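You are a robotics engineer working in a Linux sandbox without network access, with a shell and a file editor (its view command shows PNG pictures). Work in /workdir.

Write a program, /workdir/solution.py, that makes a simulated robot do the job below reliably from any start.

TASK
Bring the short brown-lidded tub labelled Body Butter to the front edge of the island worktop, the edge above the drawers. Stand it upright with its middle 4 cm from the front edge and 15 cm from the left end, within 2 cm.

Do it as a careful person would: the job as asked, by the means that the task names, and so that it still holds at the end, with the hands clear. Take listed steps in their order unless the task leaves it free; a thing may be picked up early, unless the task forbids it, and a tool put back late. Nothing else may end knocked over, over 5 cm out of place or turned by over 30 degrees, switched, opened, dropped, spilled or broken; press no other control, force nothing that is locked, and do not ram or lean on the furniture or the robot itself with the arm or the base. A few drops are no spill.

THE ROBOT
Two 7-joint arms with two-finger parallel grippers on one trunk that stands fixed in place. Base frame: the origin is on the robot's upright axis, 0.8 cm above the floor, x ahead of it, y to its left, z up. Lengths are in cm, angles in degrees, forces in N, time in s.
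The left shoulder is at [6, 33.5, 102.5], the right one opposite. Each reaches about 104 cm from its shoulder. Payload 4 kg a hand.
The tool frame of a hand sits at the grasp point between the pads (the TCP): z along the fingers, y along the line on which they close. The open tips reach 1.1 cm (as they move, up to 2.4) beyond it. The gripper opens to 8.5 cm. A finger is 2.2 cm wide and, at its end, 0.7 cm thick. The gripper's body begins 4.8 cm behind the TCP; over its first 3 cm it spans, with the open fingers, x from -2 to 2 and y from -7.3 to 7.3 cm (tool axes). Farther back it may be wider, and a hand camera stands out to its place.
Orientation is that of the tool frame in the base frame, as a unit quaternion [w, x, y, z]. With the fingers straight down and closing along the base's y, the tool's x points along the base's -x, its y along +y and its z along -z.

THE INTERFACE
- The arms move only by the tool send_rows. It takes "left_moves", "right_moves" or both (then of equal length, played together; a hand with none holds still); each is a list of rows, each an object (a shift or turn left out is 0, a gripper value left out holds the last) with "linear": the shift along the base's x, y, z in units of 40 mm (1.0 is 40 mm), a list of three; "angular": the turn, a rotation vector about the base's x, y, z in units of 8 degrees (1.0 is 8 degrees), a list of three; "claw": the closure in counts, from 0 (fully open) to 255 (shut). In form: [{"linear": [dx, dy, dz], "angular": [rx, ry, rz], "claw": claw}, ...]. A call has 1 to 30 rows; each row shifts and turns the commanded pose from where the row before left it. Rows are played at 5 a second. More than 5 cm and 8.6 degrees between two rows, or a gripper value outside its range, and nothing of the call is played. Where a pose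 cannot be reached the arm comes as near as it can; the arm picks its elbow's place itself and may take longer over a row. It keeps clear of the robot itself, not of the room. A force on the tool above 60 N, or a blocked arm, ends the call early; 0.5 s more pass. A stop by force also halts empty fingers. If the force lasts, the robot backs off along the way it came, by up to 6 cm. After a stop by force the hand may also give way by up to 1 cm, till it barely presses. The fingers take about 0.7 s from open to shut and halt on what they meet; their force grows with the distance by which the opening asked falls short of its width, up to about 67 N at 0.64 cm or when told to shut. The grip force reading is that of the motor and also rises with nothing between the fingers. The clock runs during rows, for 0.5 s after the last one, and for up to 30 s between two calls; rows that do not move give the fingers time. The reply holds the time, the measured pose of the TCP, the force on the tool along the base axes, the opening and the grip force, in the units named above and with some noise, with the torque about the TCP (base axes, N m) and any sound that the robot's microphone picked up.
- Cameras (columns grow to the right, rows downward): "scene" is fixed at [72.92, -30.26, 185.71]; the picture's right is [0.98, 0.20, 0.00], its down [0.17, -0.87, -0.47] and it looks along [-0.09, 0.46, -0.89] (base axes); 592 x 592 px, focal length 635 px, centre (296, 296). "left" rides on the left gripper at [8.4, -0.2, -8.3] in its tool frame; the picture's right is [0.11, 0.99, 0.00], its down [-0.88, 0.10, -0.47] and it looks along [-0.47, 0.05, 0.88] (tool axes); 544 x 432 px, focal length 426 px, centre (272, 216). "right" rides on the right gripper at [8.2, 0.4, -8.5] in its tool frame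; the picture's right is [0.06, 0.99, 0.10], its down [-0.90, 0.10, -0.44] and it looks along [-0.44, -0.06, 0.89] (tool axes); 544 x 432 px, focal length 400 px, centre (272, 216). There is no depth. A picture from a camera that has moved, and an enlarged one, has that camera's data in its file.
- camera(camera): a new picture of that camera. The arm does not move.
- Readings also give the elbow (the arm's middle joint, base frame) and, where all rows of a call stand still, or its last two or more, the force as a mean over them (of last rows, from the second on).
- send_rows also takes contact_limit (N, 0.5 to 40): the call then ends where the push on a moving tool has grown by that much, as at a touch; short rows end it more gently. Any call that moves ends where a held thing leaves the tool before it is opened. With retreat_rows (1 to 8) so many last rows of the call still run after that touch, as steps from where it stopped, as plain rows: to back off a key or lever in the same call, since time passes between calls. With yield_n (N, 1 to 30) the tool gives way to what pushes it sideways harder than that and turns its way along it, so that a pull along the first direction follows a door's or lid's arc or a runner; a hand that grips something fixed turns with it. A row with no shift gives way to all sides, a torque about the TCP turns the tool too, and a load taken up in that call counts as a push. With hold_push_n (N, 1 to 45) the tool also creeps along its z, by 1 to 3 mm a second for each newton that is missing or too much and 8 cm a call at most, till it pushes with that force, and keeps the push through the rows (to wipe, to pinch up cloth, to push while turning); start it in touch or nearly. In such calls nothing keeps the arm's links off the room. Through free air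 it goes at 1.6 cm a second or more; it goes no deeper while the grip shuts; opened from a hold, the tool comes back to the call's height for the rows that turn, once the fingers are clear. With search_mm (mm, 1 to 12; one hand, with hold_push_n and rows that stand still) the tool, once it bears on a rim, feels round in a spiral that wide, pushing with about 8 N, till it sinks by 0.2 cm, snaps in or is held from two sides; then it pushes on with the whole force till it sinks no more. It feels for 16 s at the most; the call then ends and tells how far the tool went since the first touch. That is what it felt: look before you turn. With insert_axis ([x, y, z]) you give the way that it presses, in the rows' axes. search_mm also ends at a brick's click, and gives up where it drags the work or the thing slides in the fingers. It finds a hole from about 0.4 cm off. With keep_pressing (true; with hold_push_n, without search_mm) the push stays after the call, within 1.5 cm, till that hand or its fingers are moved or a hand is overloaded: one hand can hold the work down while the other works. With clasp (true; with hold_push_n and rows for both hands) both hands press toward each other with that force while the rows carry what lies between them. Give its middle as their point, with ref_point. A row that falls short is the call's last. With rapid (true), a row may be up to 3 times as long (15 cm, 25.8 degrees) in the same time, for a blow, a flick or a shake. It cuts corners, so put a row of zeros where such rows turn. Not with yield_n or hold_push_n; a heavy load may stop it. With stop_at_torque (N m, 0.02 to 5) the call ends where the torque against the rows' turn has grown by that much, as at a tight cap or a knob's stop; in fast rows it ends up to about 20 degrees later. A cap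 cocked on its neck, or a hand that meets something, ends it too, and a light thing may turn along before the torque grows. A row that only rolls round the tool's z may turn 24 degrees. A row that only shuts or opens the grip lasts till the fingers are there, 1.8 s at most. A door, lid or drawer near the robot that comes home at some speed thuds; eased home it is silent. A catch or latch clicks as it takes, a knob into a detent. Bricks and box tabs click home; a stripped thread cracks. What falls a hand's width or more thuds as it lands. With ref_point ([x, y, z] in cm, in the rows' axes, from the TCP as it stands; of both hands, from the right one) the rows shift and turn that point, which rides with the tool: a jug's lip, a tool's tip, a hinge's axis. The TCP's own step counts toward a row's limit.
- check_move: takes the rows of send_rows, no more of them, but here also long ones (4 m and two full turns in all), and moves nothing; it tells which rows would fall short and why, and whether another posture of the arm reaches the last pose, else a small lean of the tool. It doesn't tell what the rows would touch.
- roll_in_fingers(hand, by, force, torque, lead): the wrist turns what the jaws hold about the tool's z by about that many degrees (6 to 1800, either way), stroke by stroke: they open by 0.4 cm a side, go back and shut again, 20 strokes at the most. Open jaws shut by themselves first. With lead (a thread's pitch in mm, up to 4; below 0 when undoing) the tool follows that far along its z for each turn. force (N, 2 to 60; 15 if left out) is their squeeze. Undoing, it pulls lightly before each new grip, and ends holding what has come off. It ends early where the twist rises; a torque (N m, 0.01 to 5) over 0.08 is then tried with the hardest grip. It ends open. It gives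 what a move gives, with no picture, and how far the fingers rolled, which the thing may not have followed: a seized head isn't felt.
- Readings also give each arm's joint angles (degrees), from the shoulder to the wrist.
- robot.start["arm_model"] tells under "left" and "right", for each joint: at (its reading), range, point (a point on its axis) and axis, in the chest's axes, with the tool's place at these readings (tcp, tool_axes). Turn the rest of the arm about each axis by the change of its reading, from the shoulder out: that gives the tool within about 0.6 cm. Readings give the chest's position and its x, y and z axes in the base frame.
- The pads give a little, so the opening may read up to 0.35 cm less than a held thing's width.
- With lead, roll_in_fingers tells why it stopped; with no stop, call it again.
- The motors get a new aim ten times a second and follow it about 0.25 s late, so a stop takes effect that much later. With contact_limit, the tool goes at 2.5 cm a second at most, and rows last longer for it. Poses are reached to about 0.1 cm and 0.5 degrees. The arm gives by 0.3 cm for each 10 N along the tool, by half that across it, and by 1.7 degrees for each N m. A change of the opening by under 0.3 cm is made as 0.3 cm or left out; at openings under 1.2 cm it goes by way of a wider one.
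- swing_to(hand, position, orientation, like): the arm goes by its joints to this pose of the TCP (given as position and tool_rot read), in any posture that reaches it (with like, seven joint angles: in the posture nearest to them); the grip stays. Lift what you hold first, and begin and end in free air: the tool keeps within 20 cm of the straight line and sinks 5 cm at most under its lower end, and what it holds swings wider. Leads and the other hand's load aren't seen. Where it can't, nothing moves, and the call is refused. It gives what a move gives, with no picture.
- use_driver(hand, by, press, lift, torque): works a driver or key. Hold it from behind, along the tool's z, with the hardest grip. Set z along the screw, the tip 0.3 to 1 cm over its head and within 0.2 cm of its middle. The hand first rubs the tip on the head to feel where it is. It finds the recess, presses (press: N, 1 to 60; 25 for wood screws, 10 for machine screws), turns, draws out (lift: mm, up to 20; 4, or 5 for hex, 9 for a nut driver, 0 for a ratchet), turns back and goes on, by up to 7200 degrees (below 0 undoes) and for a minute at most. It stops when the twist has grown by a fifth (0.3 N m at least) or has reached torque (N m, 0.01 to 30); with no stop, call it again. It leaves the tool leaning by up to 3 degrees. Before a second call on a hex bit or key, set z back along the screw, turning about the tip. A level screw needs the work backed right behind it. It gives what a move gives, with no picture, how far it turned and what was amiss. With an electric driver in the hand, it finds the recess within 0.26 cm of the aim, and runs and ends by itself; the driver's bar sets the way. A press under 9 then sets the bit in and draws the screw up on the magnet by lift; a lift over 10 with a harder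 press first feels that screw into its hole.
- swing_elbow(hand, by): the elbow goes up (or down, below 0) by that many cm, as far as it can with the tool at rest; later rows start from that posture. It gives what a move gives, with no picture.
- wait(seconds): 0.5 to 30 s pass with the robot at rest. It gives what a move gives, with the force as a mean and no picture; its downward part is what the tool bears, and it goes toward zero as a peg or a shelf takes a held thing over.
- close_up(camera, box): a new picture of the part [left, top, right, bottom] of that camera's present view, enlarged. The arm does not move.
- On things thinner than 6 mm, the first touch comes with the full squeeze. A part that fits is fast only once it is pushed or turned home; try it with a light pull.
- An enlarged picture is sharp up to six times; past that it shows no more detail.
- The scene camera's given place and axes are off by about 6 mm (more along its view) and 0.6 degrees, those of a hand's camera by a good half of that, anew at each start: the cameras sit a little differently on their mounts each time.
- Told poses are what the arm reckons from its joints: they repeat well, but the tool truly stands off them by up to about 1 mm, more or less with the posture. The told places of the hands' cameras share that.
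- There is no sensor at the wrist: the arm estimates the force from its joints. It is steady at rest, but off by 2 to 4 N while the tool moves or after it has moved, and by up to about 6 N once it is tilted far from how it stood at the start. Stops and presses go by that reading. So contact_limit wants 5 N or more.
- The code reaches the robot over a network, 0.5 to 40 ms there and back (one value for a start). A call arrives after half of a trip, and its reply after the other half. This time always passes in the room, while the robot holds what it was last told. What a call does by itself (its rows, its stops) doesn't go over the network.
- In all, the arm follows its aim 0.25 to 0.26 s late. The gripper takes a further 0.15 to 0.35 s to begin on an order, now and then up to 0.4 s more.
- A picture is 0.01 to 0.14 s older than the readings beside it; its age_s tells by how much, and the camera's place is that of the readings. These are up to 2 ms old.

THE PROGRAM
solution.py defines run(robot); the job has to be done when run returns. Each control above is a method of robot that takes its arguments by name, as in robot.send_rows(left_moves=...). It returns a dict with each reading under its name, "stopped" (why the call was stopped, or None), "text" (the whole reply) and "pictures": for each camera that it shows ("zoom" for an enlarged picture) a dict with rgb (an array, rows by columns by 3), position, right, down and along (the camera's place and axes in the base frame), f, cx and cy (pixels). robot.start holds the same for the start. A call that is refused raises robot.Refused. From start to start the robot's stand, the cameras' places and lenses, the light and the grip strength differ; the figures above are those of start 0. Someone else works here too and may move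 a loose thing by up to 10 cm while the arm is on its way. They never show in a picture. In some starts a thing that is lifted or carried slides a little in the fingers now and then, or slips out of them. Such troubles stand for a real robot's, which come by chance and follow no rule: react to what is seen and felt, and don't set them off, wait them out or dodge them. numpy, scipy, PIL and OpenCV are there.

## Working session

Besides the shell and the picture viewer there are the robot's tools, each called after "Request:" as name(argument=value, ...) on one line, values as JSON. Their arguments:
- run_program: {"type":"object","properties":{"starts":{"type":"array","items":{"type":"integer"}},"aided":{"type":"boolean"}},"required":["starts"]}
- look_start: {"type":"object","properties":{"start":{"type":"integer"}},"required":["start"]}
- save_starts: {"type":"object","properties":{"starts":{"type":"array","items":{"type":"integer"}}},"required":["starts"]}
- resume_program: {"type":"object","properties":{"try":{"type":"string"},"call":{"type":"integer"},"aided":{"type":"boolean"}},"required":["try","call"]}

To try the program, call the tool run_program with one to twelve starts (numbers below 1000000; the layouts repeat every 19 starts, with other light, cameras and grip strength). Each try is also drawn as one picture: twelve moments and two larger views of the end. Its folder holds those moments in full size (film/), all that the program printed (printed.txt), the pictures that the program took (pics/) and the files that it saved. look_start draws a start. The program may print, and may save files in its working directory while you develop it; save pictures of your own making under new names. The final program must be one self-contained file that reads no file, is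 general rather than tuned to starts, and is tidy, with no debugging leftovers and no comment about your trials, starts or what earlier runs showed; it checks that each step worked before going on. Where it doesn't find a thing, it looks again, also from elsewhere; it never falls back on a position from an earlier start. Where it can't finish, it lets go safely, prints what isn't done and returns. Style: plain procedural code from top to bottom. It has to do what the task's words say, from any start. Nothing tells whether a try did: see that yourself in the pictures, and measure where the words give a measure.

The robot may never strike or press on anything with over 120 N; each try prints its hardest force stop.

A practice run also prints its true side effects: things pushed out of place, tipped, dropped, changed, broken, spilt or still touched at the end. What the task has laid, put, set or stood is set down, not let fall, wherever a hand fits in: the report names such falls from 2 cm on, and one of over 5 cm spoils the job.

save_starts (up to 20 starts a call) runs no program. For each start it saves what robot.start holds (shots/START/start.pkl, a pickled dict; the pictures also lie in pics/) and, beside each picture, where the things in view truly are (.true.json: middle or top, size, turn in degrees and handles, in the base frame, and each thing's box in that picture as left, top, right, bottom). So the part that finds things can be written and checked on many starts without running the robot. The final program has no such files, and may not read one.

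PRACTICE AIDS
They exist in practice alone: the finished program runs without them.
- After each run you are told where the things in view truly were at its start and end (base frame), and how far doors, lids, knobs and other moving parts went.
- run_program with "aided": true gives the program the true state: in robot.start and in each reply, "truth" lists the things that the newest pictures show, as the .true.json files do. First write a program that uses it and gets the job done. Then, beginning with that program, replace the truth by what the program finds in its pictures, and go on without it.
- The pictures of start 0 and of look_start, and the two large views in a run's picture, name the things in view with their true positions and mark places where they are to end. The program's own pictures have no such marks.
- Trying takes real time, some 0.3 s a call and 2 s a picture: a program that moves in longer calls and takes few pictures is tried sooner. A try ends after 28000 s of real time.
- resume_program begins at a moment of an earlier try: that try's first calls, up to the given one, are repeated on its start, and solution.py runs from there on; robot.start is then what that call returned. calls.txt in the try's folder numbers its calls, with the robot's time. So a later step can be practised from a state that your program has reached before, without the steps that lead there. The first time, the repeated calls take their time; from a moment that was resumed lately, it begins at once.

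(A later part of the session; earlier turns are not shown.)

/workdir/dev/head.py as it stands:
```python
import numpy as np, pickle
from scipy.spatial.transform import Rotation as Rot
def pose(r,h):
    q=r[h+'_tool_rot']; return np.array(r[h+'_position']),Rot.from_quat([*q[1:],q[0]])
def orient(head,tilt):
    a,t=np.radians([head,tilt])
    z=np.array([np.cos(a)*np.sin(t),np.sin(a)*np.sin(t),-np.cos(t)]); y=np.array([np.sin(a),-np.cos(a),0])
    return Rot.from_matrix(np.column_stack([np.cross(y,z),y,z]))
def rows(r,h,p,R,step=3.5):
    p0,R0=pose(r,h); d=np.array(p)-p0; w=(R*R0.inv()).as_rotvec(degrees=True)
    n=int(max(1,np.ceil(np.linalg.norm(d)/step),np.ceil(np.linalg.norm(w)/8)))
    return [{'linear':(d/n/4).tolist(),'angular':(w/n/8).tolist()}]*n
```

Request:
run_program(starts=[0,1,3,12,13,17], aided=true)

```text
start 0: the program ran to its end; ended at 38 s after 34 calls; force stops 0; side effects: none; picture: runs/004_start0/film.png
truly, at the start (base frame, cm): body butter jar middle [92.2, 0.9, 92.6], turned -50.0 degrees
truly, at the end (base frame, cm): body butter jar middle [77.4, 1.0, 92.6], turned -50.0 degrees; lid middle [77.4, 1.0, 95.0], turned -50.0 degrees; hot plate dial middle [90.6, 15.1, 96.9], turned to 0.0 degrees (shut 0.0, open 165.0); pot holder middle [101.4, -15.6, 90.7], turned -76.0 degrees; electric hot plate middle [93.1, 25.5, 93.7], turned -41.0 degrees; shallow saucepan middle [88.3, 28.9, 101.9], turned 179.0 degrees
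truly, parts that move: hot plate dial turns from 0 (shut) to 165 (open) degrees: 0 at the start, 0 to 0 on the way, 0 at the end
91, 108.01] [0.0, -0.8, -0.5] 7.24 0.0 None None [([92.2, 0.9, 95.0], 0), ([92.2, 0.9, 92.6], 0)]
claw60 10.8 [68.0, -7.91, 108.01] [0.1, -0.8, -0.3] 6.53 0.0 None None [([92.2, 0.9, 95.0], 0), ([92.2, 0.9, 92.6], 0)]
claw80 11.7 [68.0, -7.91, 108.01] [0.1, -0.9, -0.4] 5.85 0.0 None None [([92.2, 0.9, 95.0], 0), ([92.2, 0.9, 92.6], 0)]
claw100 12.8 [68.0, -7.91, 108.01] [0.0, -0.8, -0.6] 5.24 0.0 None None [([92.2, 0.9, 95.0], 0), ([92.2, 0.9, 92.6], 0)]
claw0 14.1 [68.0, -7.91, 108.01] [0.1, -0.8, -0.5] 8.52 0.1 None None [([92.2, 0.9, 95.0], 0), ([92.2, 0.9, 92.6], 0)]
d 16.0 [85.43, -1.91, 99.78] [0.8, -0.1, 0.4] 8.52 0.0 None None [([92.2, 0.9, 95.0], 0), ([92.2, 0.9, 92.6], 0)]
e 16.9 [88.4, -0.5, 97.47] [-0.2, 0.6, -0.9] 8.52 0.1 None None [([92.2, 0.9, 95.0], 0), ([92.2, 0.9, 92.6], 0)]
f 19.4 [92.14, 0.86, 94.6] [-0.4, 0.0, 1.2] 8.52 0.0 None None [([92.2, 0.9, 95.0], 0), ([92.2, 0.9, 92.6], 0)]
claw45 20.6 [92.16, 0.75, 94.61] [0.9, -0.6, -0.2] 7.12 4.7 None None [([92.2, 0.8, 95.0], 0), ([92.2, 0.8, 92.6], 0)]
claw55 21.6 [92.13, 0.87, 94.64] [0.5, 0.0, -0.3] 7.12 34.8 None None [([92.2, 0.9, 95.0], 0), ([92.2, 0.9, 92.6], 0)]
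lift 22.8 [91.19, 0.86, 96.59] [0.4, -1.6, -1.3] 7.12 34.8 None None [([91.3, 0.9, 96.9], 0), ([91.3, 0.9, 94.6], 0)]
down 25.3 [91.27, 0.87, 94.66] [0.4, 1.2, 1.0] 7.12 35.0 None stopped in row 10 (right hand): the force on the tool changed by as much as was asked; the commanded pose now lies on the row's line, as far along as the tool got [([91.4, 0.9, 95.0], 0), ([91.3, 0.9, 92.6], 0)]
lift 26.2 [91.2, 0.81, 96.57] [0.9, -0.4, -2.0] 7.12 35.0 None None [([91.3, 0.9, 96.9], 1), ([91.3, 0.9, 94.6], 1)]
claw65 27.3 [91.21, 0.82, 96.52] [1.0, -0.4, -2.0] 7.12 64.3 None None [([91.3, 0.9, 96.9], 1), ([91.3, 0.9, 94.5], 1)]
claw255 28.0 [91.21, 0.82, 96.53] [0.9, -0.5, -1.9] 7.12 65.2 None None [([91.3, 0.9, 96.9], 1), ([91.3, 0.9, 94.5], 1)]
carry 30.4 [77.11, 0.96, 96.62] [-0.3, -0.1, -0.8] 7.12 64.9 None None [([77.2, 1.0, 96.9], 0), ([77.2, 1.0, 94.6], 0)]
shake 32.8 [77.16, 0.93, 96.62] [-0.5, -0.8, -2.7] 7.12 64.5 None None [([77.3, 1.0, 96.9], 0), ([77.2, 1.0, 94.6], 0)]
down 35.5 [77.27, 1.02, 94.64] [-0.4, -0.3, 7.7] 7.12 64.7 None None [([77.4, 1.1, 95.0], 0), ([77.4, 1.1, 92.6], 0)]
claw0 37.0 [77.26, 1.01, 94.63] [1.3, 1.2, -1.5] 8.48 0.0 None None [([77.4, 1.0, 95.0], 0), ([77.4, 1.0, 92.6], 0)]
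back 38.5 [67.99, -2.86, 100.48] [-0.2, -0.2, -0.8] 8.48 0.0 None None [([77.4, 1.0, 95.0], 0), ([77.4, 1.0, 92.6], 0)]

start 1: the program ran to its end; ended at 40 s after 34 calls; force stops 0; side effects: none; picture: runs/004_start1/film.png
truly, at the start (base frame, cm): 
truly, at the end (base frame, cm): body butter jar middle [79.8, 5.6, 92.7], turned -39.0 degrees; lid middle [79.8, 5.6, 95.1], turned -39.0 degrees; hot plate dial middle [93.1, 21.5, 97.0], turned to 0.0 degrees (shut 0.0, open 165.0); pot holder middle [104.4, -13.3, 90.9], turned -30.0 degrees; electric hot plate middle [95.0, 32.0, 93.9], turned -38.0 degrees; shallow saucepan middle [90.0, 35.1, 102.0], turned -178.0 degrees
truly, parts that move: hot plate dial turns from 0 (shut) to 165 (open) degrees: 0 at the start, 0 to 0 on the way, 0 at the end
one []
b 6.1 [52.0, -8.02, 110.04] [-0.3, -0.9, -0.5] 8.52 0.2 None None []
c 7.6 [68.0, -7.92, 107.98] [-0.8, 0.9, 0.7] 8.52 0.0 None None [([94.8, 5.4, 95.1], 0)]
claw20 8.7 [67.93, -8.05, 107.93] [0.1, 0.2, 0.4] 7.85 0.2 None None [([94.8, 5.4, 95.1], 0), ([94.8, 5.4, 92.7], 0)]
claw40 9.8 [67.93, -8.05, 107.94] [0.0, 0.3, 0.2] 7.25 0.1 None None [([94.8, 5.4, 95.1], 0), ([94.8, 5.4, 92.7], 0)]
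claw60 10.7 [67.93, -8.05, 107.93] [0.1, 0.3, 0.4] 6.53 0.0 None None [([94.8, 5.4, 95.1], 0), ([94.8, 5.4, 92.7], 0)]
claw80 11.8 [67.93, -8.05, 107.93] [0.0, 0.4, 0.4] 5.81 0.1 None None [([94.8, 5.4, 95.1], 0), ([94.8, 5.4, 92.7], 0)]
claw100 12.8 [67.93, -8.05, 107.93] [0.1, 0.3, 0.4] 5.21 0.1 None None [([94.8, 5.4, 95.1], 0), ([94.8, 5.4, 92.7], 0)]
claw0 14.1 [67.93, -8.05, 107.93] [0.2, 0.3, 0.4] 8.52 0.1 None None [([94.8, 5.4, 95.1], 0), ([94.8, 5.4, 92.7], 0)]
d 16.0 [87.95, 2.76, 99.97] [-0.7, 0.7, 1.1] 8.52 0.1 None None [([94.8, 5.4, 95.1], 0), ([94.8, 5.4, 92.7], 0)]
e 17.1 [91.04, 3.85, 97.48] [0.4, -0.9, 1.2] 8.52 0.1 None None [([94.8, 5.4, 95.1], 0), ([94.8, 5.4, 92.7], 0)]
f 19.7 [94.84, 5.33, 94.63] [-1.9, 1.9, -0.3] 8.52 0.0 None None [([94.8, 5.4, 95.1], 0), ([94.8, 5.4, 92.7], 0)]
claw45 21.0 [94.85, 5.39, 94.79] [0.0, 1.7, 0.2] 7.13 2.5 None None [([94.8, 5.4, 95.1], 0)]
claw55 22.6 [94.84, 5.38, 94.8] [-0.3, 1.4, 1.7] 7.13 14.5 None None [([94.8, 5.4, 95.1], 0)]
lift 23.8 [93.74, 5.45, 96.57] [-0.1, 0.6, 0.8] 7.13 14.7 None None [([93.7, 5.5, 96.9], 0)]
down 26.5 [93.88, 5.46, 94.84] [-0.8, 1.2, -0.1] 7.13 14.5 None stopped in row 10 (right hand): the force on the tool changed by as much as was asked; the commanded pose now lies on the row's line, as far along as the tool got [([93.8, 5.5, 95.1], 0)]
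lift 27.4 [93.74, 5.3, 96.6] [0.1, -0.5, 0.6] 7.13 15.0 None None [([93.7, 5.4, 96.9], 1)]
claw65 28.6 [93.73, 5.3, 96.65] [-0.1, -1.0, -0.1] 7.13 21.1 None None [([93.7, 5.4, 97.0], 1)]
claw255 29.9 [93.74, 5.3, 96.6] [0.0, -1.0, -0.1] 7.13 26.7 None None [([93.7, 5.4, 96.9], 1)]
carry 31.9 [79.8, 5.39, 96.71] [-0.6, -0.4, -0.3] 7.13 26.0 None None [([79.8, 5.4, 97.0], 0)]
shake 34.3 [79.78, 5.43, 96.47] [-1.0, -1.0, -2.7] 7.13 26.3 None None [([79.7, 5.5, 96.7], 0)]
down 36.8 [79.89, 5.5, 94.82] [-1.5, -1.1, 7.6] 7.13 26.9 None None [([79.9, 5.6, 95.1], 0)]
claw0 38.8 [79.88, 5.5, 94.81] [-0.8, -0.4, 0.2] 8.52 0.1 None None [([79.8, 5.6, 95.1], 0)]
back 40.2 [70.56, 1.68, 100.7] [0.5, -0.7, 0.4] 8.52 0.0 None None [([79.8, 5.6, 95.1], 0)]

start 3: the program ran to its end; ended at 41 s after 34 calls; force stops 0; side effects: none; picture: runs/004_start3/film.png
truly, at the start (base frame, cm): body butter jar middle [86.2, -9.4, 94.1], turned -40.0 degrees
truly, at the end (base frame, cm): body butter jar middle [71.2, -9.2, 94.1], turned -40.0 degrees; lid middle [71.2, -9.2, 96.5], turned -39.0 degrees; hot plate dial middle [87.3, 5.4, 98.4], turned to 0.0 degrees (shut 0.0, open 165.0); pot holder middle [88.8, -26.6, 92.2], turned -17.0 degrees; electric hot plate middle [91.2, 15.4, 95.2], turned -49.0 degrees; shallow saucepan middle [86.9, 19.4, 103.4], turned 171.0 degrees
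truly, parts that move: hot plate dial turns from 0 (shut) to 165 (open) degrees: 0 at the start, 0 to 0 on the way, 0 at the end; left island cupboard door turns from 0 (shut) to 108 (open) degrees: 0 at the start, 0 to 0 on the way, 0 at the end
, -9.4, 94.1], 0)]
claw80 12.4 [68.02, -8.01, 107.94] [0.7, 0.3, -1.7] 5.81 0.0 None None [([86.2, -9.4, 96.5], 0), ([86.2, -9.4, 94.1], 0)]
claw100 13.5 [68.02, -8.0, 107.94] [0.6, 0.3, -1.6] 5.23 0.1 None None [([86.2, -9.4, 96.5], 0), ([86.2, -9.4, 94.1], 0)]
claw0 14.8 [68.02, -8.01, 107.94] [0.6, 0.3, -1.6] 8.5 0.1 None None [([86.2, -9.4, 96.5], 0), ([86.2, -9.4, 94.1], 0)]
d 16.9 [79.34, -12.11, 101.34] [0.7, -0.1, -2.6] 8.5 0.0 None None [([86.2, -9.4, 96.5], 0), ([86.2, -9.4, 94.1], 0)]
e 17.8 [82.49, -10.91, 98.85] [-1.3, 1.4, -0.7] 8.5 0.0 None None [([86.2, -9.4, 96.5], 0), ([86.2, -9.4, 94.1], 0)]
f 21.1 [86.1, -9.38, 96.18] [0.6, 1.3, -1.6] 8.5 0.1 None None [([86.2, -9.4, 96.5], 0), ([86.2, -9.4, 94.1], 0)]
claw45 22.2 [86.14, -9.47, 96.18] [0.8, 1.1, -2.2] 7.14 6.0 None None [([86.2, -9.4, 96.5], 0), ([86.2, -9.4, 94.1], 0)]
claw55 23.5 [86.13, -9.48, 96.19] [0.2, 0.8, -2.0] 7.14 42.6 None None [([86.2, -9.4, 96.5], 0), ([86.2, -9.4, 94.1], 0)]
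lift 24.6 [85.23, -9.41, 98.02] [0.3, 0.2, -4.3] 7.14 42.3 None None [([85.3, -9.3, 98.3], 0), ([85.3, -9.3, 95.9], 0)]
down 27.0 [85.27, -9.38, 96.17] [-0.4, 0.5, -1.5] 7.14 42.0 None stopped in row 9 (right hand): the force on the tool changed by as much as was asked; the commanded pose now lies on the row's line, as far along as the tool got [([85.3, -9.3, 96.5], 0), ([85.3, -9.3, 94.1], 0)]
lift 27.9 [85.16, -9.47, 98.07] [-0.4, 0.3, -3.4] 7.14 42.0 None None [([85.2, -9.4, 98.4], 0), ([85.2, -9.3, 96.0], 0)]
claw65 29.1 [85.17, -9.44, 98.06] [-0.3, 0.4, -2.9] 7.14 79.8 None None [([85.2, -9.3, 98.3], 0), ([85.2, -9.3, 96.0], 0)]
claw255 29.8 [85.17, -9.44, 98.06] [-0.3, 0.5, -2.9] 7.14 79.1 None None [([85.2, -9.3, 98.3], 0), ([85.2, -9.3, 96.0], 0)]
carry 32.4 [71.19, -9.29, 98.06] [0.9, 1.1, -3.3] 7.14 79.4 None None [([71.2, -9.2, 98.3], 0), ([71.2, -9.2, 95.9], 0)]
shake 35.1 [71.16, -9.27, 98.13] [-0.2, -0.4, -3.2] 7.14 79.6 None None [([71.2, -9.2, 98.4], 0), ([71.2, -9.2, 96.0], 0)]
down 38.0 [71.13, -9.34, 96.18] [0.3, 0.8, -1.1] 7.14 79.3 None stopped in row 11 (right hand): the force on the tool changed by as much as was asked; the commanded pose now lies on the row's line, as far along as the tool got [([71.2, -9.2, 96.5], 0), ([71.2, -9.2, 94.1], 0)]
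claw0 39.2 [71.13, -9.34, 96.19] [0.3, 1.3, -1.2] 8.5 0.1 None None [([71.2, -9.2, 96.5], 0), ([71.2, -9.2, 94.1], 0)]
back 40.5 [62.08, -13.1, 102.9] [0.0, 0.2, -3.0] 8.5 0.0 None None [([71.2, -9.2, 96.5], 0), ([71.2, -9.2, 94.1], 0)]

start 12: the program ran to its end; ended at 39 s after 34 calls; force stops 0; side effects: none; picture: runs/004_start12/film.png
truly, at the start (base frame, cm): body butter jar middle [90.8, 2.0, 93.9], turned -33.0 degrees
truly, at the end (base frame, cm): body butter jar middle [75.8, 2.0, 93.9], turned -34.0 degrees; lid middle [75.8, 2.0, 96.3], turned -34.0 degrees; hot plate dial middle [90.5, 18.4, 98.2], turned to 0.0 degrees (shut 0.0, open 165.0); pot holder middle [97.0, -13.6, 92.1], turned -40.0 degrees; electric hot plate middle [93.4, 28.7, 95.1], turned -44.0 degrees; shallow saucepan middle [88.7, 32.3, 103.2], turned 176.0 degrees
truly, parts that move: hot plate dial turns from 0 (shut) to 165 (open) degrees: 0 at the start, 0 to 0 on the way, 0 at the end; left island cupboard door turns from 0 (shut) to 108 (open) degrees: 0 at the start, 0 to 0 on the way, 0 at the end
0 9.9 [68.07, -7.99, 108.02] [1.5, 2.2, 0.9] 7.2 0.7 None None [([90.8, 2.0, 96.3], 0), ([90.8, 2.0, 93.9], 0)]
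claw60 11.0 [68.07, -7.99, 108.02] [1.6, 2.2, 0.9] 6.53 0.0 None None [([90.8, 2.0, 96.3], 0), ([90.8, 2.0, 93.9], 0)]
claw80 12.1 [68.07, -7.99, 108.02] [1.5, 2.3, 0.9] 5.8 0.5 None None [([90.8, 2.0, 96.3], 0), ([90.8, 2.0, 93.9], 0)]
claw100 13.2 [68.07, -7.99, 108.02] [1.5, 2.3, 0.9] 5.21 0.0 None None [([90.8, 2.0, 96.3], 0), ([90.8, 2.0, 93.9], 0)]
claw0 14.5 [68.07, -7.99, 108.02] [1.6, 2.3, 0.9] 8.52 0.1 None None [([90.8, 2.0, 96.3], 0), ([90.8, 2.0, 93.9], 0)]
d 16.2 [83.94, -0.73, 101.05] [1.0, 0.1, 2.7] 8.52 0.0 None None [([90.8, 2.0, 96.3], 0), ([90.8, 2.0, 93.9], 0)]
e 17.1 [86.94, 0.39, 98.78] [0.7, 1.5, -1.0] 8.52 0.0 None None [([90.8, 2.0, 96.3], 0), ([90.8, 2.0, 93.9], 0)]
f 19.6 [90.84, 2.03, 95.86] [-1.4, 1.1, 1.7] 8.52 0.0 None None [([90.8, 2.0, 96.3], 0), ([90.8, 2.0, 93.9], 0)]
claw45 20.8 [90.85, 2.03, 95.96] [-1.2, 1.9, 2.0] 7.03 1.6 None None [([90.8, 2.0, 96.3], 0), ([90.8, 2.0, 93.9], 0)]
claw55 21.9 [90.84, 2.02, 95.97] [-1.6, 1.7, 3.9] 7.03 29.7 None None [([90.8, 2.0, 96.3], 0), ([90.8, 2.0, 93.9], 0)]
lift 23.0 [89.74, 2.05, 97.87] [-0.2, 0.8, 1.6] 7.03 29.3 None None [([89.7, 2.0, 98.2], 0), ([89.7, 2.0, 95.8], 0)]
down 25.7 [89.89, 2.08, 95.99] [-0.7, 2.3, 0.3] 7.03 30.1 None stopped in row 10 (right hand): the force on the tool changed by as much as was asked; the commanded pose now lies on the row's line, as far along as the tool got [([89.9, 2.1, 96.3], 0), ([89.8, 2.1, 93.9], 0)]
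lift 26.6 [89.74, 1.95, 97.79] [0.0, 1.0, 0.3] 7.03 29.5 None None [([89.7, 1.9, 98.1], 0), ([89.7, 1.9, 95.7], 0)]
claw65 27.7 [89.75, 1.94, 97.88] [-0.7, 0.4, 0.1] 7.03 51.6 None None [([89.7, 1.9, 98.2], 0), ([89.7, 1.9, 95.8], 0)]
claw255 28.9 [89.75, 1.94, 97.83] [-0.8, 0.5, 0.2] 7.03 88.3 None None [([89.7, 1.9, 98.1], 0), ([89.7, 1.9, 95.8], 0)]
carry 31.0 [75.75, 1.94, 97.92] [0.3, -0.2, -0.4] 7.03 88.6 None None [([75.7, 1.9, 98.2], 0), ([75.7, 1.9, 95.9], 0)]
shake 33.5 [75.77, 2.01, 97.87] [-0.7, 0.8, 1.0] 7.03 88.6 None None [([75.7, 2.0, 98.2], 0), ([75.7, 2.0, 95.8], 0)]
down 36.0 [75.89, 2.04, 95.98] [-1.2, 0.4, 11.5] 7.03 88.2 None None [([75.9, 2.0, 96.3], 0), ([75.9, 2.0, 93.9], 0)]
claw0 38.0 [75.88, 2.03, 95.97] [0.4, 1.0, 2.7] 8.52 0.1 None None [([75.8, 2.0, 96.3], 0), ([75.8, 2.0, 93.9], 0)]
back 39.5 [66.61, -1.77, 101.71] [-0.3, 0.4, 2.5] 8.52 0.0 None None [([75.8, 2.0, 96.3], 0), ([75.8, 2.0, 93.9], 0)]

start 13: the program ran to its end; ended at 38 s after 34 calls; force stops 0; side effects: none; picture: runs/004_start13/film.png
truly, at the start (base frame, cm): body butter jar middle [94.7, -4.4, 94.4], turned -29.0 degrees
truly, at the end (base frame, cm): body butter jar middle [79.9, -4.4, 94.4], turned -29.0 degrees; lid middle [79.9, -4.4, 96.8], turned -29.0 degrees; hot plate dial middle [95.5, 10.2, 98.7], turned to 0.0 degrees (shut 0.0, open 165.0); pot holder middle [104.4, -21.1, 92.6], turned -6.0 degrees; electric hot plate middle [98.7, 20.4, 95.6], turned -46.0 degrees; shallow saucepan middle [94.2, 24.1, 103.7], turned 174.0 degrees
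truly, parts that move: hot plate dial turns from 0 (shut) to 165 (open) degrees: 0 at the start, 0 to 0 on the way, 0 at the end; left island cupboard door turns from 0 (shut) to 108 (open) degrees: 0 at the start, 0 to 0 on the way, 0 at the end
ne [([94.7, -4.4, 96.8], 0), ([94.7, -4.4, 94.4], 0)]
claw60 10.8 [67.9, -8.11, 108.07] [0.0, -1.4, -0.5] 6.51 0.1 None None [([94.7, -4.4, 96.8], 0), ([94.7, -4.4, 94.4], 0)]
claw80 11.9 [67.9, -8.11, 108.07] [0.1, -1.4, -0.5] 5.81 0.2 None None [([94.7, -4.4, 96.8], 0), ([94.7, -4.4, 94.4], 0)]
claw100 12.8 [67.9, -8.12, 108.07] [0.1, -1.4, -0.6] 5.25 0.1 None None [([94.7, -4.4, 96.8], 0), ([94.7, -4.4, 94.4], 0)]
claw0 13.9 [67.9, -8.11, 108.07] [0.1, -1.4, -0.6] 8.51 0.0 None None [([94.7, -4.4, 96.8], 0), ([94.7, -4.4, 94.4], 0)]
d 15.9 [87.88, -7.03, 101.59] [-0.1, -0.6, -1.6] 8.51 0.2 None None [([94.7, -4.4, 96.8], 0), ([94.7, -4.4, 94.4], 0)]
e 16.8 [90.93, -5.92, 99.2] [0.1, -1.7, -1.8] 8.51 0.1 None None [([94.7, -4.4, 96.8], 0), ([94.7, -4.4, 94.4], 0)]
f 19.3 [94.62, -4.48, 96.35] [1.0, -1.5, -1.3] 8.51 0.2 None None [([94.7, -4.4, 96.8], 0), ([94.7, -4.4, 94.4], 0)]
claw45 20.4 [94.63, -4.46, 96.43] [0.9, -0.9, -1.8] 7.1 6.5 None None [([94.7, -4.4, 96.8], 0), ([94.7, -4.4, 94.4], 0)]
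claw55 21.5 [94.62, -4.45, 96.45] [0.4, -1.0, -1.8] 7.1 45.8 None None [([94.7, -4.4, 96.8], 0), ([94.7, -4.4, 94.4], 0)]
lift 22.6 [93.7, -4.41, 98.32] [0.7, -1.1, -2.3] 7.1 46.1 None None [([93.8, -4.4, 98.7], 1), ([93.8, -4.4, 96.3], 1)]
down 25.1 [93.7, -4.33, 96.46] [0.8, -2.0, 1.1] 7.1 45.7 None stopped in row 10 (right hand): the force on the tool changed by as much as was asked; the commanded pose now lies on the row's line, as far along as the tool got [([93.8, -4.3, 96.8], 0), ([93.8, -4.3, 94.5], 0)]
lift 26.0 [93.71, -4.49, 98.32] [0.9, -1.3, -1.9] 7.1 45.5 None None [([93.9, -4.5, 98.7], 1), ([93.8, -4.4, 96.3], 1)]
claw65 27.1 [93.71, -4.47, 98.36] [0.4, -1.6, -3.1] 7.1 86.2 None None [([93.9, -4.4, 98.7], 1), ([93.8, -4.4, 96.4], 1)]
claw255 27.8 [93.71, -4.47, 98.36] [0.4, -1.6, -3.0] 7.1 86.0 None None [([93.9, -4.4, 98.7], 1), ([93.8, -4.4, 96.4], 1)]
carry 29.9 [79.66, -4.34, 98.39] [1.1, -0.8, -1.0] 7.1 86.2 None None [([79.8, -4.3, 98.8], 0), ([79.8, -4.3, 96.4], 0)]
shake 32.4 [79.66, -4.36, 98.38] [-1.4, -0.6, -1.0] 7.1 86.3 None None [([79.8, -4.4, 98.8], 0), ([79.8, -4.3, 96.4], 0)]
down 34.9 [79.75, -4.34, 96.45] [-0.3, -2.2, 10.1] 7.1 86.0 None None [([79.9, -4.3, 96.8], 0), ([79.9, -4.3, 94.5], 0)]
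claw0 36.4 [79.74, -4.36, 96.44] [1.5, -2.0, 0.7] 8.51 0.0 None None [([79.9, -4.4, 96.8], 0), ([79.9, -4.4, 94.4], 0)]
back 37.7 [70.6, -8.2, 102.25] [1.4, -0.7, -1.5] 8.51 0.0 None None [([79.9, -4.4, 96.8], 0), ([79.9, -4.4, 94.4], 0)]

start 17: the program ran to its end; ended at 39 s after 34 calls; force stops 0; side effects: none; picture: runs/004_start17/film.png
truly, at the start (base frame, cm): body butter jar middle [90.6, 8.2, 93.9], turned -34.0 degrees
truly, at the end (base frame, cm): body butter jar middle [75.7, 8.2, 93.9], turned -33.0 degrees; lid middle [75.7, 8.2, 96.3], turned -34.0 degrees; hot plate dial middle [88.4, 23.6, 98.2], turned to 0.0 degrees (shut 0.0, open 165.0); pot holder middle [101.5, -4.2, 92.1], turned -48.0 degrees; electric hot plate middle [90.8, 34.0, 95.1], turned -41.0 degrees; shallow saucepan middle [85.9, 37.3, 103.2], turned 179.0 degrees
truly, parts that move: hot plate dial turns from 0 (shut) to 165 (open) degrees: 0 at the start, 0 to 0 on the way, 0 at the end
107.98] [1.8, -2.1, -1.3] 7.24 0.1 None None [([90.6, 8.2, 96.3], 0), ([90.6, 8.2, 93.9], 0)]
claw60 11.1 [67.99, -8.03, 107.98] [1.9, -2.0, -1.3] 6.53 0.0 None None [([90.6, 8.2, 96.3], 0), ([90.6, 8.2, 93.9], 0)]
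claw80 12.0 [68.0, -8.03, 107.98] [1.8, -1.9, -1.2] 5.85 0.0 None None [([90.6, 8.2, 96.3], 0), ([90.6, 8.2, 93.9], 0)]
claw100 13.1 [67.99, -8.03, 107.98] [1.8, -1.9, -1.4] 5.24 0.0 None None [([90.6, 8.2, 96.3], 0), ([90.6, 8.2, 93.9], 0)]
claw0 14.4 [67.99, -8.03, 107.98] [2.0, -1.9, -1.2] 8.52 0.0 None None [([90.6, 8.2, 96.3], 0), ([90.6, 8.2, 93.9], 0)]
d 16.4 [83.82, 5.48, 101.06] [2.2, -2.1, -0.8] 8.52 0.0 None None [([90.6, 8.2, 96.3], 0), ([90.6, 8.2, 93.9], 0)]
e 17.3 [86.74, 6.62, 98.76] [1.7, -1.3, -0.1] 8.52 0.1 None None [([90.6, 8.2, 96.3], 0), ([90.6, 8.2, 93.9], 0)]
f 19.8 [90.55, 8.21, 95.86] [1.5, -0.8, -1.2] 8.52 0.1 None None [([90.6, 8.2, 96.3], 0), ([90.6, 8.2, 93.9], 0)]
claw45 21.2 [90.55, 8.22, 95.85] [1.4, -1.2, -1.1] 7.04 0.3 None None [([90.6, 8.2, 96.3], 0), ([90.6, 8.2, 93.9], 0)]
claw55 22.3 [90.53, 8.21, 95.86] [0.7, -1.6, -0.7] 7.04 38.8 None None [([90.6, 8.2, 96.3], 0), ([90.6, 8.2, 93.9], 0)]
lift 23.4 [89.58, 8.23, 97.97] [2.1, -1.2, -2.6] 7.04 38.6 None None [([89.6, 8.2, 98.4], 1), ([89.6, 8.2, 96.1], 1)]
down 26.1 [89.65, 8.22, 95.89] [2.0, -1.9, 0.3] 7.04 38.6 None stopped in row 11 (right hand): the force on the tool changed by as much as was asked; the commanded pose now lies on the row's line, as far along as the tool got [([89.7, 8.2, 96.3], 0), ([89.7, 8.2, 94.0], 0)]
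lift 27.2 [89.56, 8.14, 97.89] [2.0, -0.8, -2.3] 7.04 38.5 None None [([89.6, 8.2, 98.3], 1), ([89.6, 8.2, 96.0], 1)]
claw65 28.3 [89.56, 8.15, 97.85] [1.9, -0.9, -2.2] 7.04 73.5 None None [([89.6, 8.2, 98.3], 1), ([89.6, 8.2, 95.9], 1)]
claw255 29.0 [89.56, 8.15, 97.86] [1.8, -0.8, -2.2] 7.04 73.1 None None [([89.6, 8.2, 98.3], 1), ([89.6, 8.2, 95.9], 1)]
carry 31.1 [75.64, 8.15, 97.93] [1.5, -0.9, -2.2] 7.04 73.9 None None [([75.7, 8.2, 98.4], 0), ([75.7, 8.2, 96.0], 0)]
shake 33.6 [75.67, 8.21, 97.94] [2.1, -1.5, -1.5] 7.04 73.6 None None [([75.7, 8.2, 98.4], 1), ([75.8, 8.2, 96.0], 1)]
down 36.4 [75.65, 8.22, 95.88] [0.8, -3.7, 9.1] 7.04 74.0 None None [([75.7, 8.2, 96.3], 1), ([75.7, 8.2, 94.0], 0)]
claw0 37.9 [75.64, 8.21, 95.87] [2.8, -1.4, 0.0] 8.52 0.0 None None [([75.7, 8.2, 96.3], 0), ([75.7, 8.2, 93.9], 0)]
back 39.4 [66.32, 4.5, 101.82] [2.3, -1.0, -0.8] 8.52 0.0 None None [([75.7, 8.2, 96.3], 0), ([75.7, 8.2, 93.9], 0)]
```

```bash
cd /workdir; python3 -c "
import pickle,numpy as np,cv2
R=[]
for s in (0,1,3,12,17):
    L=pickle.load(open(f'runs/004_start{s}/log.pkl','rb'))
    ims=[cv2.resize(L[i]['pictures']['right']['rgb'],(340,270),interpolation=cv2.INTER_AREA) for i in (1,2,3,5,7)]
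    R.append(np.hstack(ims))
cv2.imwrite('/tmp/a.png',np.vstack(R)[...,::-1])"
```

```text
(no output)
```

View /tmp/a.png

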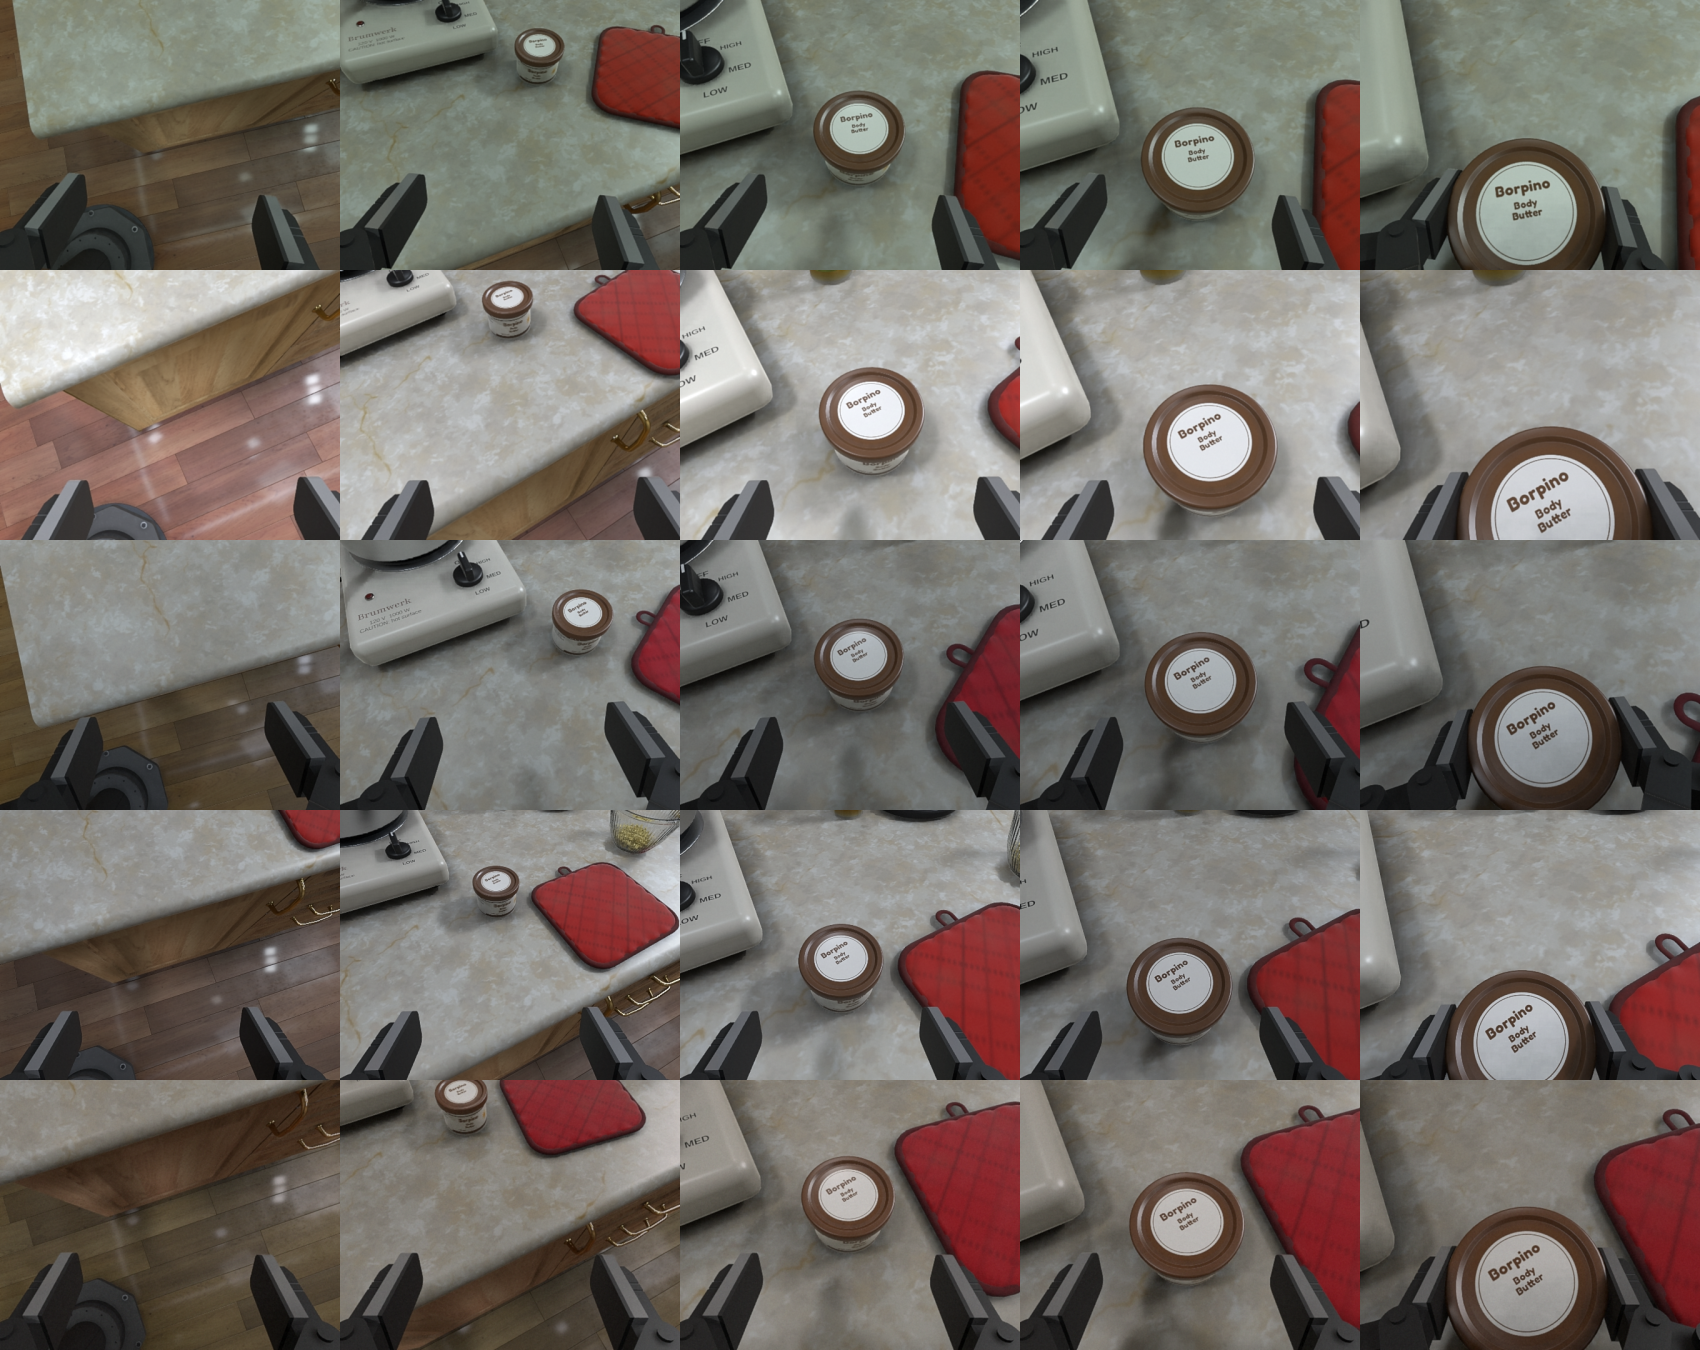

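```bash
cd /workdir; cat > dev/vis.py <<'E'
import cv2
import numpy as np
from scipy.ndimage import map_coordinates

UP = np.array([0.0, 0.0, 1.0])
LABEL_RADIUS = 2.15

def level(angle):
    """Horizontal unit vector(s) at this heading in degrees."""
    a = np.radians(angle)
    return np.stack([np.cos(a), np.sin(a), np.zeros_like(a)], axis=-1)


def to_pixels(pic, points):
    d = points - pic["position"]
    depth = np.maximum(d @ pic["along"], 1e-6)
    return (pic["cx"] - 0.5 + pic["f"] * (d @ pic["right"]) / depth,
            pic["cy"] - 0.5 + pic["f"] * (d @ pic["down"]) / depth)


def to_rays(pic, pixels):
    u = (pixels[:, :1] + 0.5 - pic["cx"]) / pic["f"]
    v = (pixels[:, 1:] + 0.5 - pic["cy"]) / pic["f"]
    rays = pic["along"] + u * pic["right"] + v * pic["down"]
    return rays / np.maximum(-rays[:, 2:], 1e-3)


def sample(pic, channel, points):
    u, v = to_pixels(pic, points)
    return map_coordinates(channel, [v, u], order=1, cval=np.nan)


def fit_circle(points):
    keep = np.ones(len(points), bool)
    for _ in range(3):
        xy = points[keep, :2]
        a, b, c = np.linalg.lstsq(np.c_[2 * xy, np.ones(len(xy))], (xy ** 2).sum(1), rcond=None)[0]
        radius = np.sqrt(max(c + a * a + b * b, 1e-12))
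        error = np.abs(np.hypot(points[:, 0] - a, points[:, 1] - b) - radius)
        keep = error <= 3 * np.median(error) + 1e-9
    return np.array([a, b, -1.0]), radius, np.percentile(error, 80) / radius


def find_labels(pic):
    rgb = cv2.GaussianBlur(pic["rgb"].astype(np.float32), (0, 0), 0.7) + 1
    red, green, blue = cv2.split(rgb)
    rows, cols = blue.shape
    spokes = level(np.arange(0, 360, 5.0))
    steps = np.linspace(1.3, 0.75, 56)
    found = []
    for threshold in np.geomspace(30, 225, 14):
        contours, _ = cv2.findContours((blue > threshold).astype(np.uint8), cv2.RETR_LIST, cv2.CHAIN_APPROX_NONE)
        for contour in contours:
            if len(contour) < 35:
                continue
            outline = contour[:, 0]
            outline = outline[((outline > 0) & (outline < [cols - 1, rows - 1])).all(1)]
            if len(outline) < 35:
                continue
            ray, size, roughness = fit_circle(to_rays(pic, outline))
            if roughness > 0.08 or size > 0.6 or any(np.linalg.norm(ray - f[1]) < f[2] for f in found):
                continue
            points = pic["position"] + ray + size * steps[:, None, None] * spokes
            colours = np.stack([sample(pic, c, points) for c in (red, green, blue)], -1)
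            seen = np.isfinite(colours).all((0, 2))
            if seen.mean() < 0.3:
                continue
            colours = colours[:, seen]
            white = np.median(colours[steps < 0.88], axis=(0, 1))
            ring = np.median(colours[steps > 1.15], axis=0) / white
            r, g, b = ring.T
            brown = (b < 0.62) & (r > 1.25 * b) & (r > 1.12 * g) & (r < 2.6 * g)
            if brown.mean() < 0.7:
                continue
            profile = colours[:, brown, 2] / white[2] - (1 + b[brown]) / 2
            first = np.maximum((profile > 0).argmax(0), 1)
            k = np.arange(len(first))
            before, after = profile[first - 1, k], profile[first, k]
            edge = steps[first] + (steps[0] - steps[1]) * np.clip(after / np.maximum(after - before, 1e-6), 0, 1)
            ray, size, roughness = fit_circle(ray + size * edge[:, None] * spokes[seen][brown])
            if roughness < 0.05:
                found.append((brown.mean() - roughness, ray, size, roughness, np.median(ring,0)))
    return sorted(found, key=lambda f: -f[0])


def find_corner(pic, near, span, leg):
    light = np.log(cv2.GaussianBlur(pic["rgb"][..., 2].astype(np.float32), (0, 0), 1.0) + 8)
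    cell = 0.5
    ticks = np.arange(-span, span + leg, cell)
    n = int(leg / cell)
    best = (0.0, None, None)
    for yaw in np.arange(-90, 0, 1.5):
        along, inward = level(yaw), level(yaw + 90)
        top = sample(pic, light, near + ticks[:, None, None] * along + ticks[None, :, None] * inward)
        scores = []
        for axis in (0, 1):
            rise = np.roll(top, -2, 1 - axis) - np.roll(top, 2, 1 - axis)
            total = np.cumsum(np.clip(np.nan_to_num(rise) / 0.4, -1, 1), axis)
            scores.append(((np.roll(total, -n, axis) - total) / n)[2:-n, 2:-n])
        score = np.minimum(*scores) + 0.2 * np.maximum(*scores)
        i, j = np.unravel_index(score.argmax(), score.shape)
        if score[i, j] > best[0]:
            best = (score[i, j], near + ticks[i + 2] * along + ticks[j + 2] * inward, yaw)
    score, corner, yaw = best
    if score < 0.6:
        return None
    stations = np.arange(2.5, leg, 0.25)
    across = np.arange(-2.5, 2.5, 0.05)
    for _ in range(2):
        along, inward = level(yaw), level(yaw + 90)
        lines = []
        for run, normal in ((along, inward), (inward, along)):
            strip = sample(pic, light, corner + stations[:, None, None] * run + across[None, :, None] * normal)
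            rise = np.nan_to_num(strip[:, 6:] - strip[:, :-6])
            offsets = across[3:-3][rise.argmax(1)]
            lines.append(fit_line(stations, offsets, rise.max(1) > 0.08))
        if None in lines: return None
        corner = corner + lines[0][1] * inward + lines[1][1] * along
        yaw += np.degrees(lines[0][0] - lines[1][0]) / 2
    return corner, yaw, score, np.degrees(lines[0][0] + lines[1][0]), lines[0][2], lines[1][2]

def fit_line(x, y, valid):
    slopes, offsets = np.meshgrid(np.linspace(-0.12, 0.12, 49), np.linspace(-2.5, 2.5, 51))
    near = (np.abs(slopes.reshape(-1, 1) * x + offsets.reshape(-1, 1) - y) < 0.2) & valid
    keep = near[near.sum(1).argmax()]
    if keep.mean() < 0.35:
        return None
    return (*np.polyfit(x[keep], y[keep], 1), keep.mean())
E
cat > dev/t1.py <<'E'
import pickle,json,sys,time,glob
sys.path.insert(0,'dev')
from vis import *
np.set_printoptions(precision=2,suppress=True,linewidth=200)
for i in range(20):
    d=pickle.load(open(f'shots/{i}/start.pkl','rb')); p=d['pictures']['scene']
    t=[x for x in json.load(open(f'shots/{i}/pics/000_scene.true.json'))['things'] if 'jar' in x['name']]
    t0=time.time(); F=find_labels(p); t1=time.time()
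    f=F[0]; P=p['position']+f[1]*LABEL_RADIUS/f[2]
    s=f'{i} n{len(F)} {f[0]:.2f} {f[3]:.3f} {f[4]} '
    h=P[2]-5.2
    if t:
        T=np.array(t[0]['centre'])+[0,0,2.65]; dz=p['position'][2]-T[2]
        s+=f'r={f[2]*dz:.3f} e={(p["position"]+f[1]*dz-T)[:2]}'; h=T[2]-5.1
    c=find_corner(p,np.array([55,0,h]),45,25); t2=time.time()
    print(s,c and (c[0],np.array(c[1:])),f'{t1-t0:.2f} {t2-t1:.2f}')
for s in (0,1,3,12,13,17):
    L=pickle.load(open(f'runs/004_start{s}/log.pkl','rb'))
    for i in (2,3,5,7):
        p=L[i]['pictures']['right']; F=find_labels(p)
        T=np.array([x for x in L[i]['truth'] if x['name']=='lid'][0]['centre'])+[0,0,.25]
        if not F: print(s,i,'none'); continue
        f=F[0]; dz=p['position'][2]-T[2]
        print(s,i,len(F),f'{f[0]:.2f} {f[3]:.3f} r={f[2]*dz:.3f}',p['position']+f[1]*LABEL_RADIUS/f[2]-T)
E
python3 dev/t1.py | sed 's/array//g'
```

```text
0 n1 0.92 0.008 [0.43 0.31 0.24] r=2.237 e=[ 1.61 -0.28] (([47.46, 10.91, 90.15]), ([-41.15,   1.2 ,   0.21,   0.92,   1.  ])) 0.08 0.16
1 n1 0.99 0.013 [0.45 0.32 0.24]  (([48.16, 15.52, 91.46]), ([-38.55,   1.2 ,   0.25,   1.  ,   1.  ])) 0.09 0.16
2 n1 0.99 0.010 [0.45 0.32 0.26] r=2.203 e=[-1.7  0.1] (([38.88, 12.96, 90.85]), ([-38.78,   1.2 ,   0.23,   1.  ,   1.  ])) 0.07 0.16
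3 n1 0.98 0.008 [0.43 0.31 0.24] r=2.246 e=[0.03 0.48] (([42.09,  8.24, 91.65]), ([-48.61,   1.2 ,   0.08,   0.99,   1.  ])) 0.09 0.17
4 n1 0.99 0.009 [0.43 0.31 0.25] r=2.221 e=[ 0.52 -0.22] (([45.78, 10.06, 90.15]), ([-38.41,   1.2 ,   0.07,   1.  ,   1.  ])) 0.10 0.17
5 n1 0.90 0.007 [0.43 0.32 0.28] r=2.201 e=[ 0.68 -0.93] (([41.36, 10.77, 90.25]), ([-42.33,   1.19,  -0.21,   0.97,   1.  ])) 0.08 0.16
6 n1 0.93 0.010 [0.42 0.32 0.27]  (([46.89, 19.42, 93.62]), ([-38.2 ,   1.2 ,   0.65,   0.89,   1.  ])) 0.08 0.16
7 n1 0.99 0.010 [0.44 0.31 0.26]  (([42.87,  9.5 , 93.05]), ([-44.77,   1.2 ,   0.  ,   1.  ,   1.  ])) 0.08 0.16
8 n1 0.99 0.007 [0.43 0.3  0.26] r=2.206 e=[-0.26 -0.8 ] (([40.6 , 14.72, 90.25]), ([-40.73,   1.2 ,   0.05,   1.  ,   1.  ])) 0.07 0.16
9 n1 0.91 0.010 [0.44 0.33 0.28] r=2.268 e=[1.63 0.17] (([40.06, 14.93, 90.15]), ([-42.25,   1.2 ,   0.15,   0.82,   1.  ])) 0.08 0.16
10 n1 0.92 0.009 [0.43 0.31 0.24] r=2.210 e=[ 0.1  -0.18] (([43.93, 13.58, 90.65]), ([-45.17,   1.2 ,   0.4 ,   0.71,   1.  ])) 0.08 0.16
11 n1 0.99 0.005 [0.42 0.32 0.22] r=2.211 e=[0.29 0.74] (([45.2 ,  9.44, 90.35]), ([-46.21,   1.2 ,   0.01,   1.  ,   1.  ])) 0.07 0.17
12 n1 0.94 0.004 [0.41 0.3  0.22] r=2.213 e=[-0.43  0.68] (([45.59, 17.35, 91.45]), ([-43.69,   1.2 ,   0.11,   1.  ,   1.  ])) 0.07 0.16
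13 n1 0.99 0.012 [0.43 0.33 0.26] r=2.222 e=[-1.26 -0.19] (([49.7 , 10.36, 91.95]), ([-46.18,   1.2 ,   0.11,   1.  ,   1.  ])) 0.09 0.17
14 n1 0.89 0.009 [0.45 0.32 0.26] r=2.197 e=[0.12 0.13] (([45.56, 18.02, 90.65]), ([-40.22,   1.2 ,   0.24,   0.99,   1.  ])) 0.08 0.16
15 n1 0.99 0.012 [0.43 0.34 0.26]  (([46.97, 15.57, 94.83]), ([-43.37,   1.2 ,   0.39,   0.76,   1.  ])) 0.08 0.17
16 n1 0.99 0.008 [0.43 0.31 0.24]  (([51.26,  7.67, 92.84]), ([-47.37,   1.2 ,   0.22,   1.  ,   1.  ])) 0.10 0.17
17 n1 0.92 0.006 [0.43 0.32 0.26] r=2.203 e=[-0.43  1.34] (([43.26, 20.66, 91.45]), ([-40.05,   1.2 ,   0.19,   1.  ,   1.  ])) 0.09 0.16
18 n1 0.99 0.013 [0.44 0.31 0.25] r=2.173 e=[ 0.01 -0.36] (([42.65, 17.23, 91.05]), ([-40.44,   1.2 ,   0.04,   0.93,   1.  ])) 0.10 0.18
19 n1 0.92 0.010 [0.43 0.32 0.27]  (([46.98, 11.58, 90.51]), ([-41.78,   1.2 ,   0.11,   0.7 ,   1.  ])) 0.09 0.18
0 2 1 0.81 0.007 r=2.242 [-1.08 -0.43  1.  ]
0 3 1 0.79 0.006 r=2.215 [-0.36 -0.1   0.48]
0 5 1 0.80 0.003 r=2.200 [-0.25 -0.04  0.32]
0 7 1 1.00 0.001 r=2.173 [-0.08  0.05  0.11]
1 2 1 0.87 0.008 r=2.280 [-1.14 -0.78  1.37]
1 3 1 0.86 0.004 r=2.309 [-0.34 -0.44  1.1 ]
1 5 1 0.91 0.002 r=2.307 [-0.22 -0.42  0.92]
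1 7 1 1.00 0.001 r=2.308 [-0.12 -0.31  0.74]
3 2 1 0.84 0.003 r=2.187 [-0.97  0.    0.39]
3 3 1 0.75 0.002 r=2.194 [-0.51 -0.18  0.32]
3 5 1 1.00 0.002 r=2.204 [-0.33 -0.18  0.33]
3 7 2 1.00 0.002 r=2.182 [-0.26 -0.04  0.16]
12 2 1 0.88 0.007 r=2.195 [-0.78 -0.14  0.47]
12 3 1 0.84 0.006 r=2.187 [-0.18 -0.05  0.28]
12 5 1 0.87 0.003 r=2.174 [-0.05 -0.05  0.15]
12 7 1 1.00 0.001 r=2.144 [ 0.12 -0.02 -0.03]
13 2 1 0.99 0.006 r=2.154 [-0.79 -0.26  0.04]
13 3 1 0.79 0.003 r=2.116 [ 0.15 -0.27 -0.24]
13 5 1 0.80 0.002 r=2.078 [ 0.31 -0.22 -0.45]
13 7 1 0.95 0.001 r=2.030 [ 0.49 -0.19 -0.6 ]
17 2 1 0.86 0.008 r=2.229 [-1.04 -0.79  0.82]
17 3 1 0.91 0.005 r=2.242 [-0.4  -0.17  0.66]
17 5 1 0.87 0.003 r=2.232 [-0.26 -0.12  0.51]
17 7 1 1.00 0.002 r=2.224 [-0.14 -0.03  0.36]
```

```bash
cd /workdir; cat > dev/t2.py <<'E'
import pickle,sys
sys.path.insert(0,'dev')
from vis import *
from head import pose
R=[]
for s in (0,1,13):
    L=pickle.load(open(f'runs/004_start{s}/log.pkl','rb'))
    p=L[3]['pictures']['right']; P,Q=pose(L[3]['state'],'right')
    im=cv2.resize(((p['rgb']/255.)**.6*255).astype('u1'),None,fx=3,fy=3,interpolation=cv2.INTER_CUBIC)
    for sg in (1,-1):
        pts=np.array([[-1.1,4.26,-2.6],[-1.1,4.26,1.1],[1.1,4.26,1.1],[1.1,4.96,1.1],[1.1,4.96,-2.6]])*[1,sg,1]
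        u,v=to_pixels(p,P+Q.apply(pts)); cv2.polylines(im,[(np.c_[u,v]*3+1).astype('i4')],False,(255,0,0))
    R.append(im[-540:])
cv2.imwrite('/tmp/a.png',cv2.resize(np.vstack(R)[...,::-1],None,fx=.75,fy=.75,interpolation=cv2.INTER_AREA))
L=pickle.load(open('runs/003_start0/log.pkl','rb')); p=L[2]['pictures']['zoom']; P,Q=pose(L[0],'left')
r=to_rays(p,np.array([[496,350],[522,286],[476,278],[506,212.]]))
for a,b in((0,1),(2,3)):
    t=(2*P[1]-2*p['position'][1])/(r[a,1]+r[b,1]); print(Q.inv().apply(p['position']+t*r[[a,b]]-P))
E
python3 dev/t2.py
```

```text
[[-6.45165882 -1.5548449  -8.02179433]
 [-6.52650386  1.52888855 -8.02179433]]
[[ -6.39574859  -1.57783692 -11.64899258]
 [ -6.5494241    1.55194655 -11.64899258]]
```

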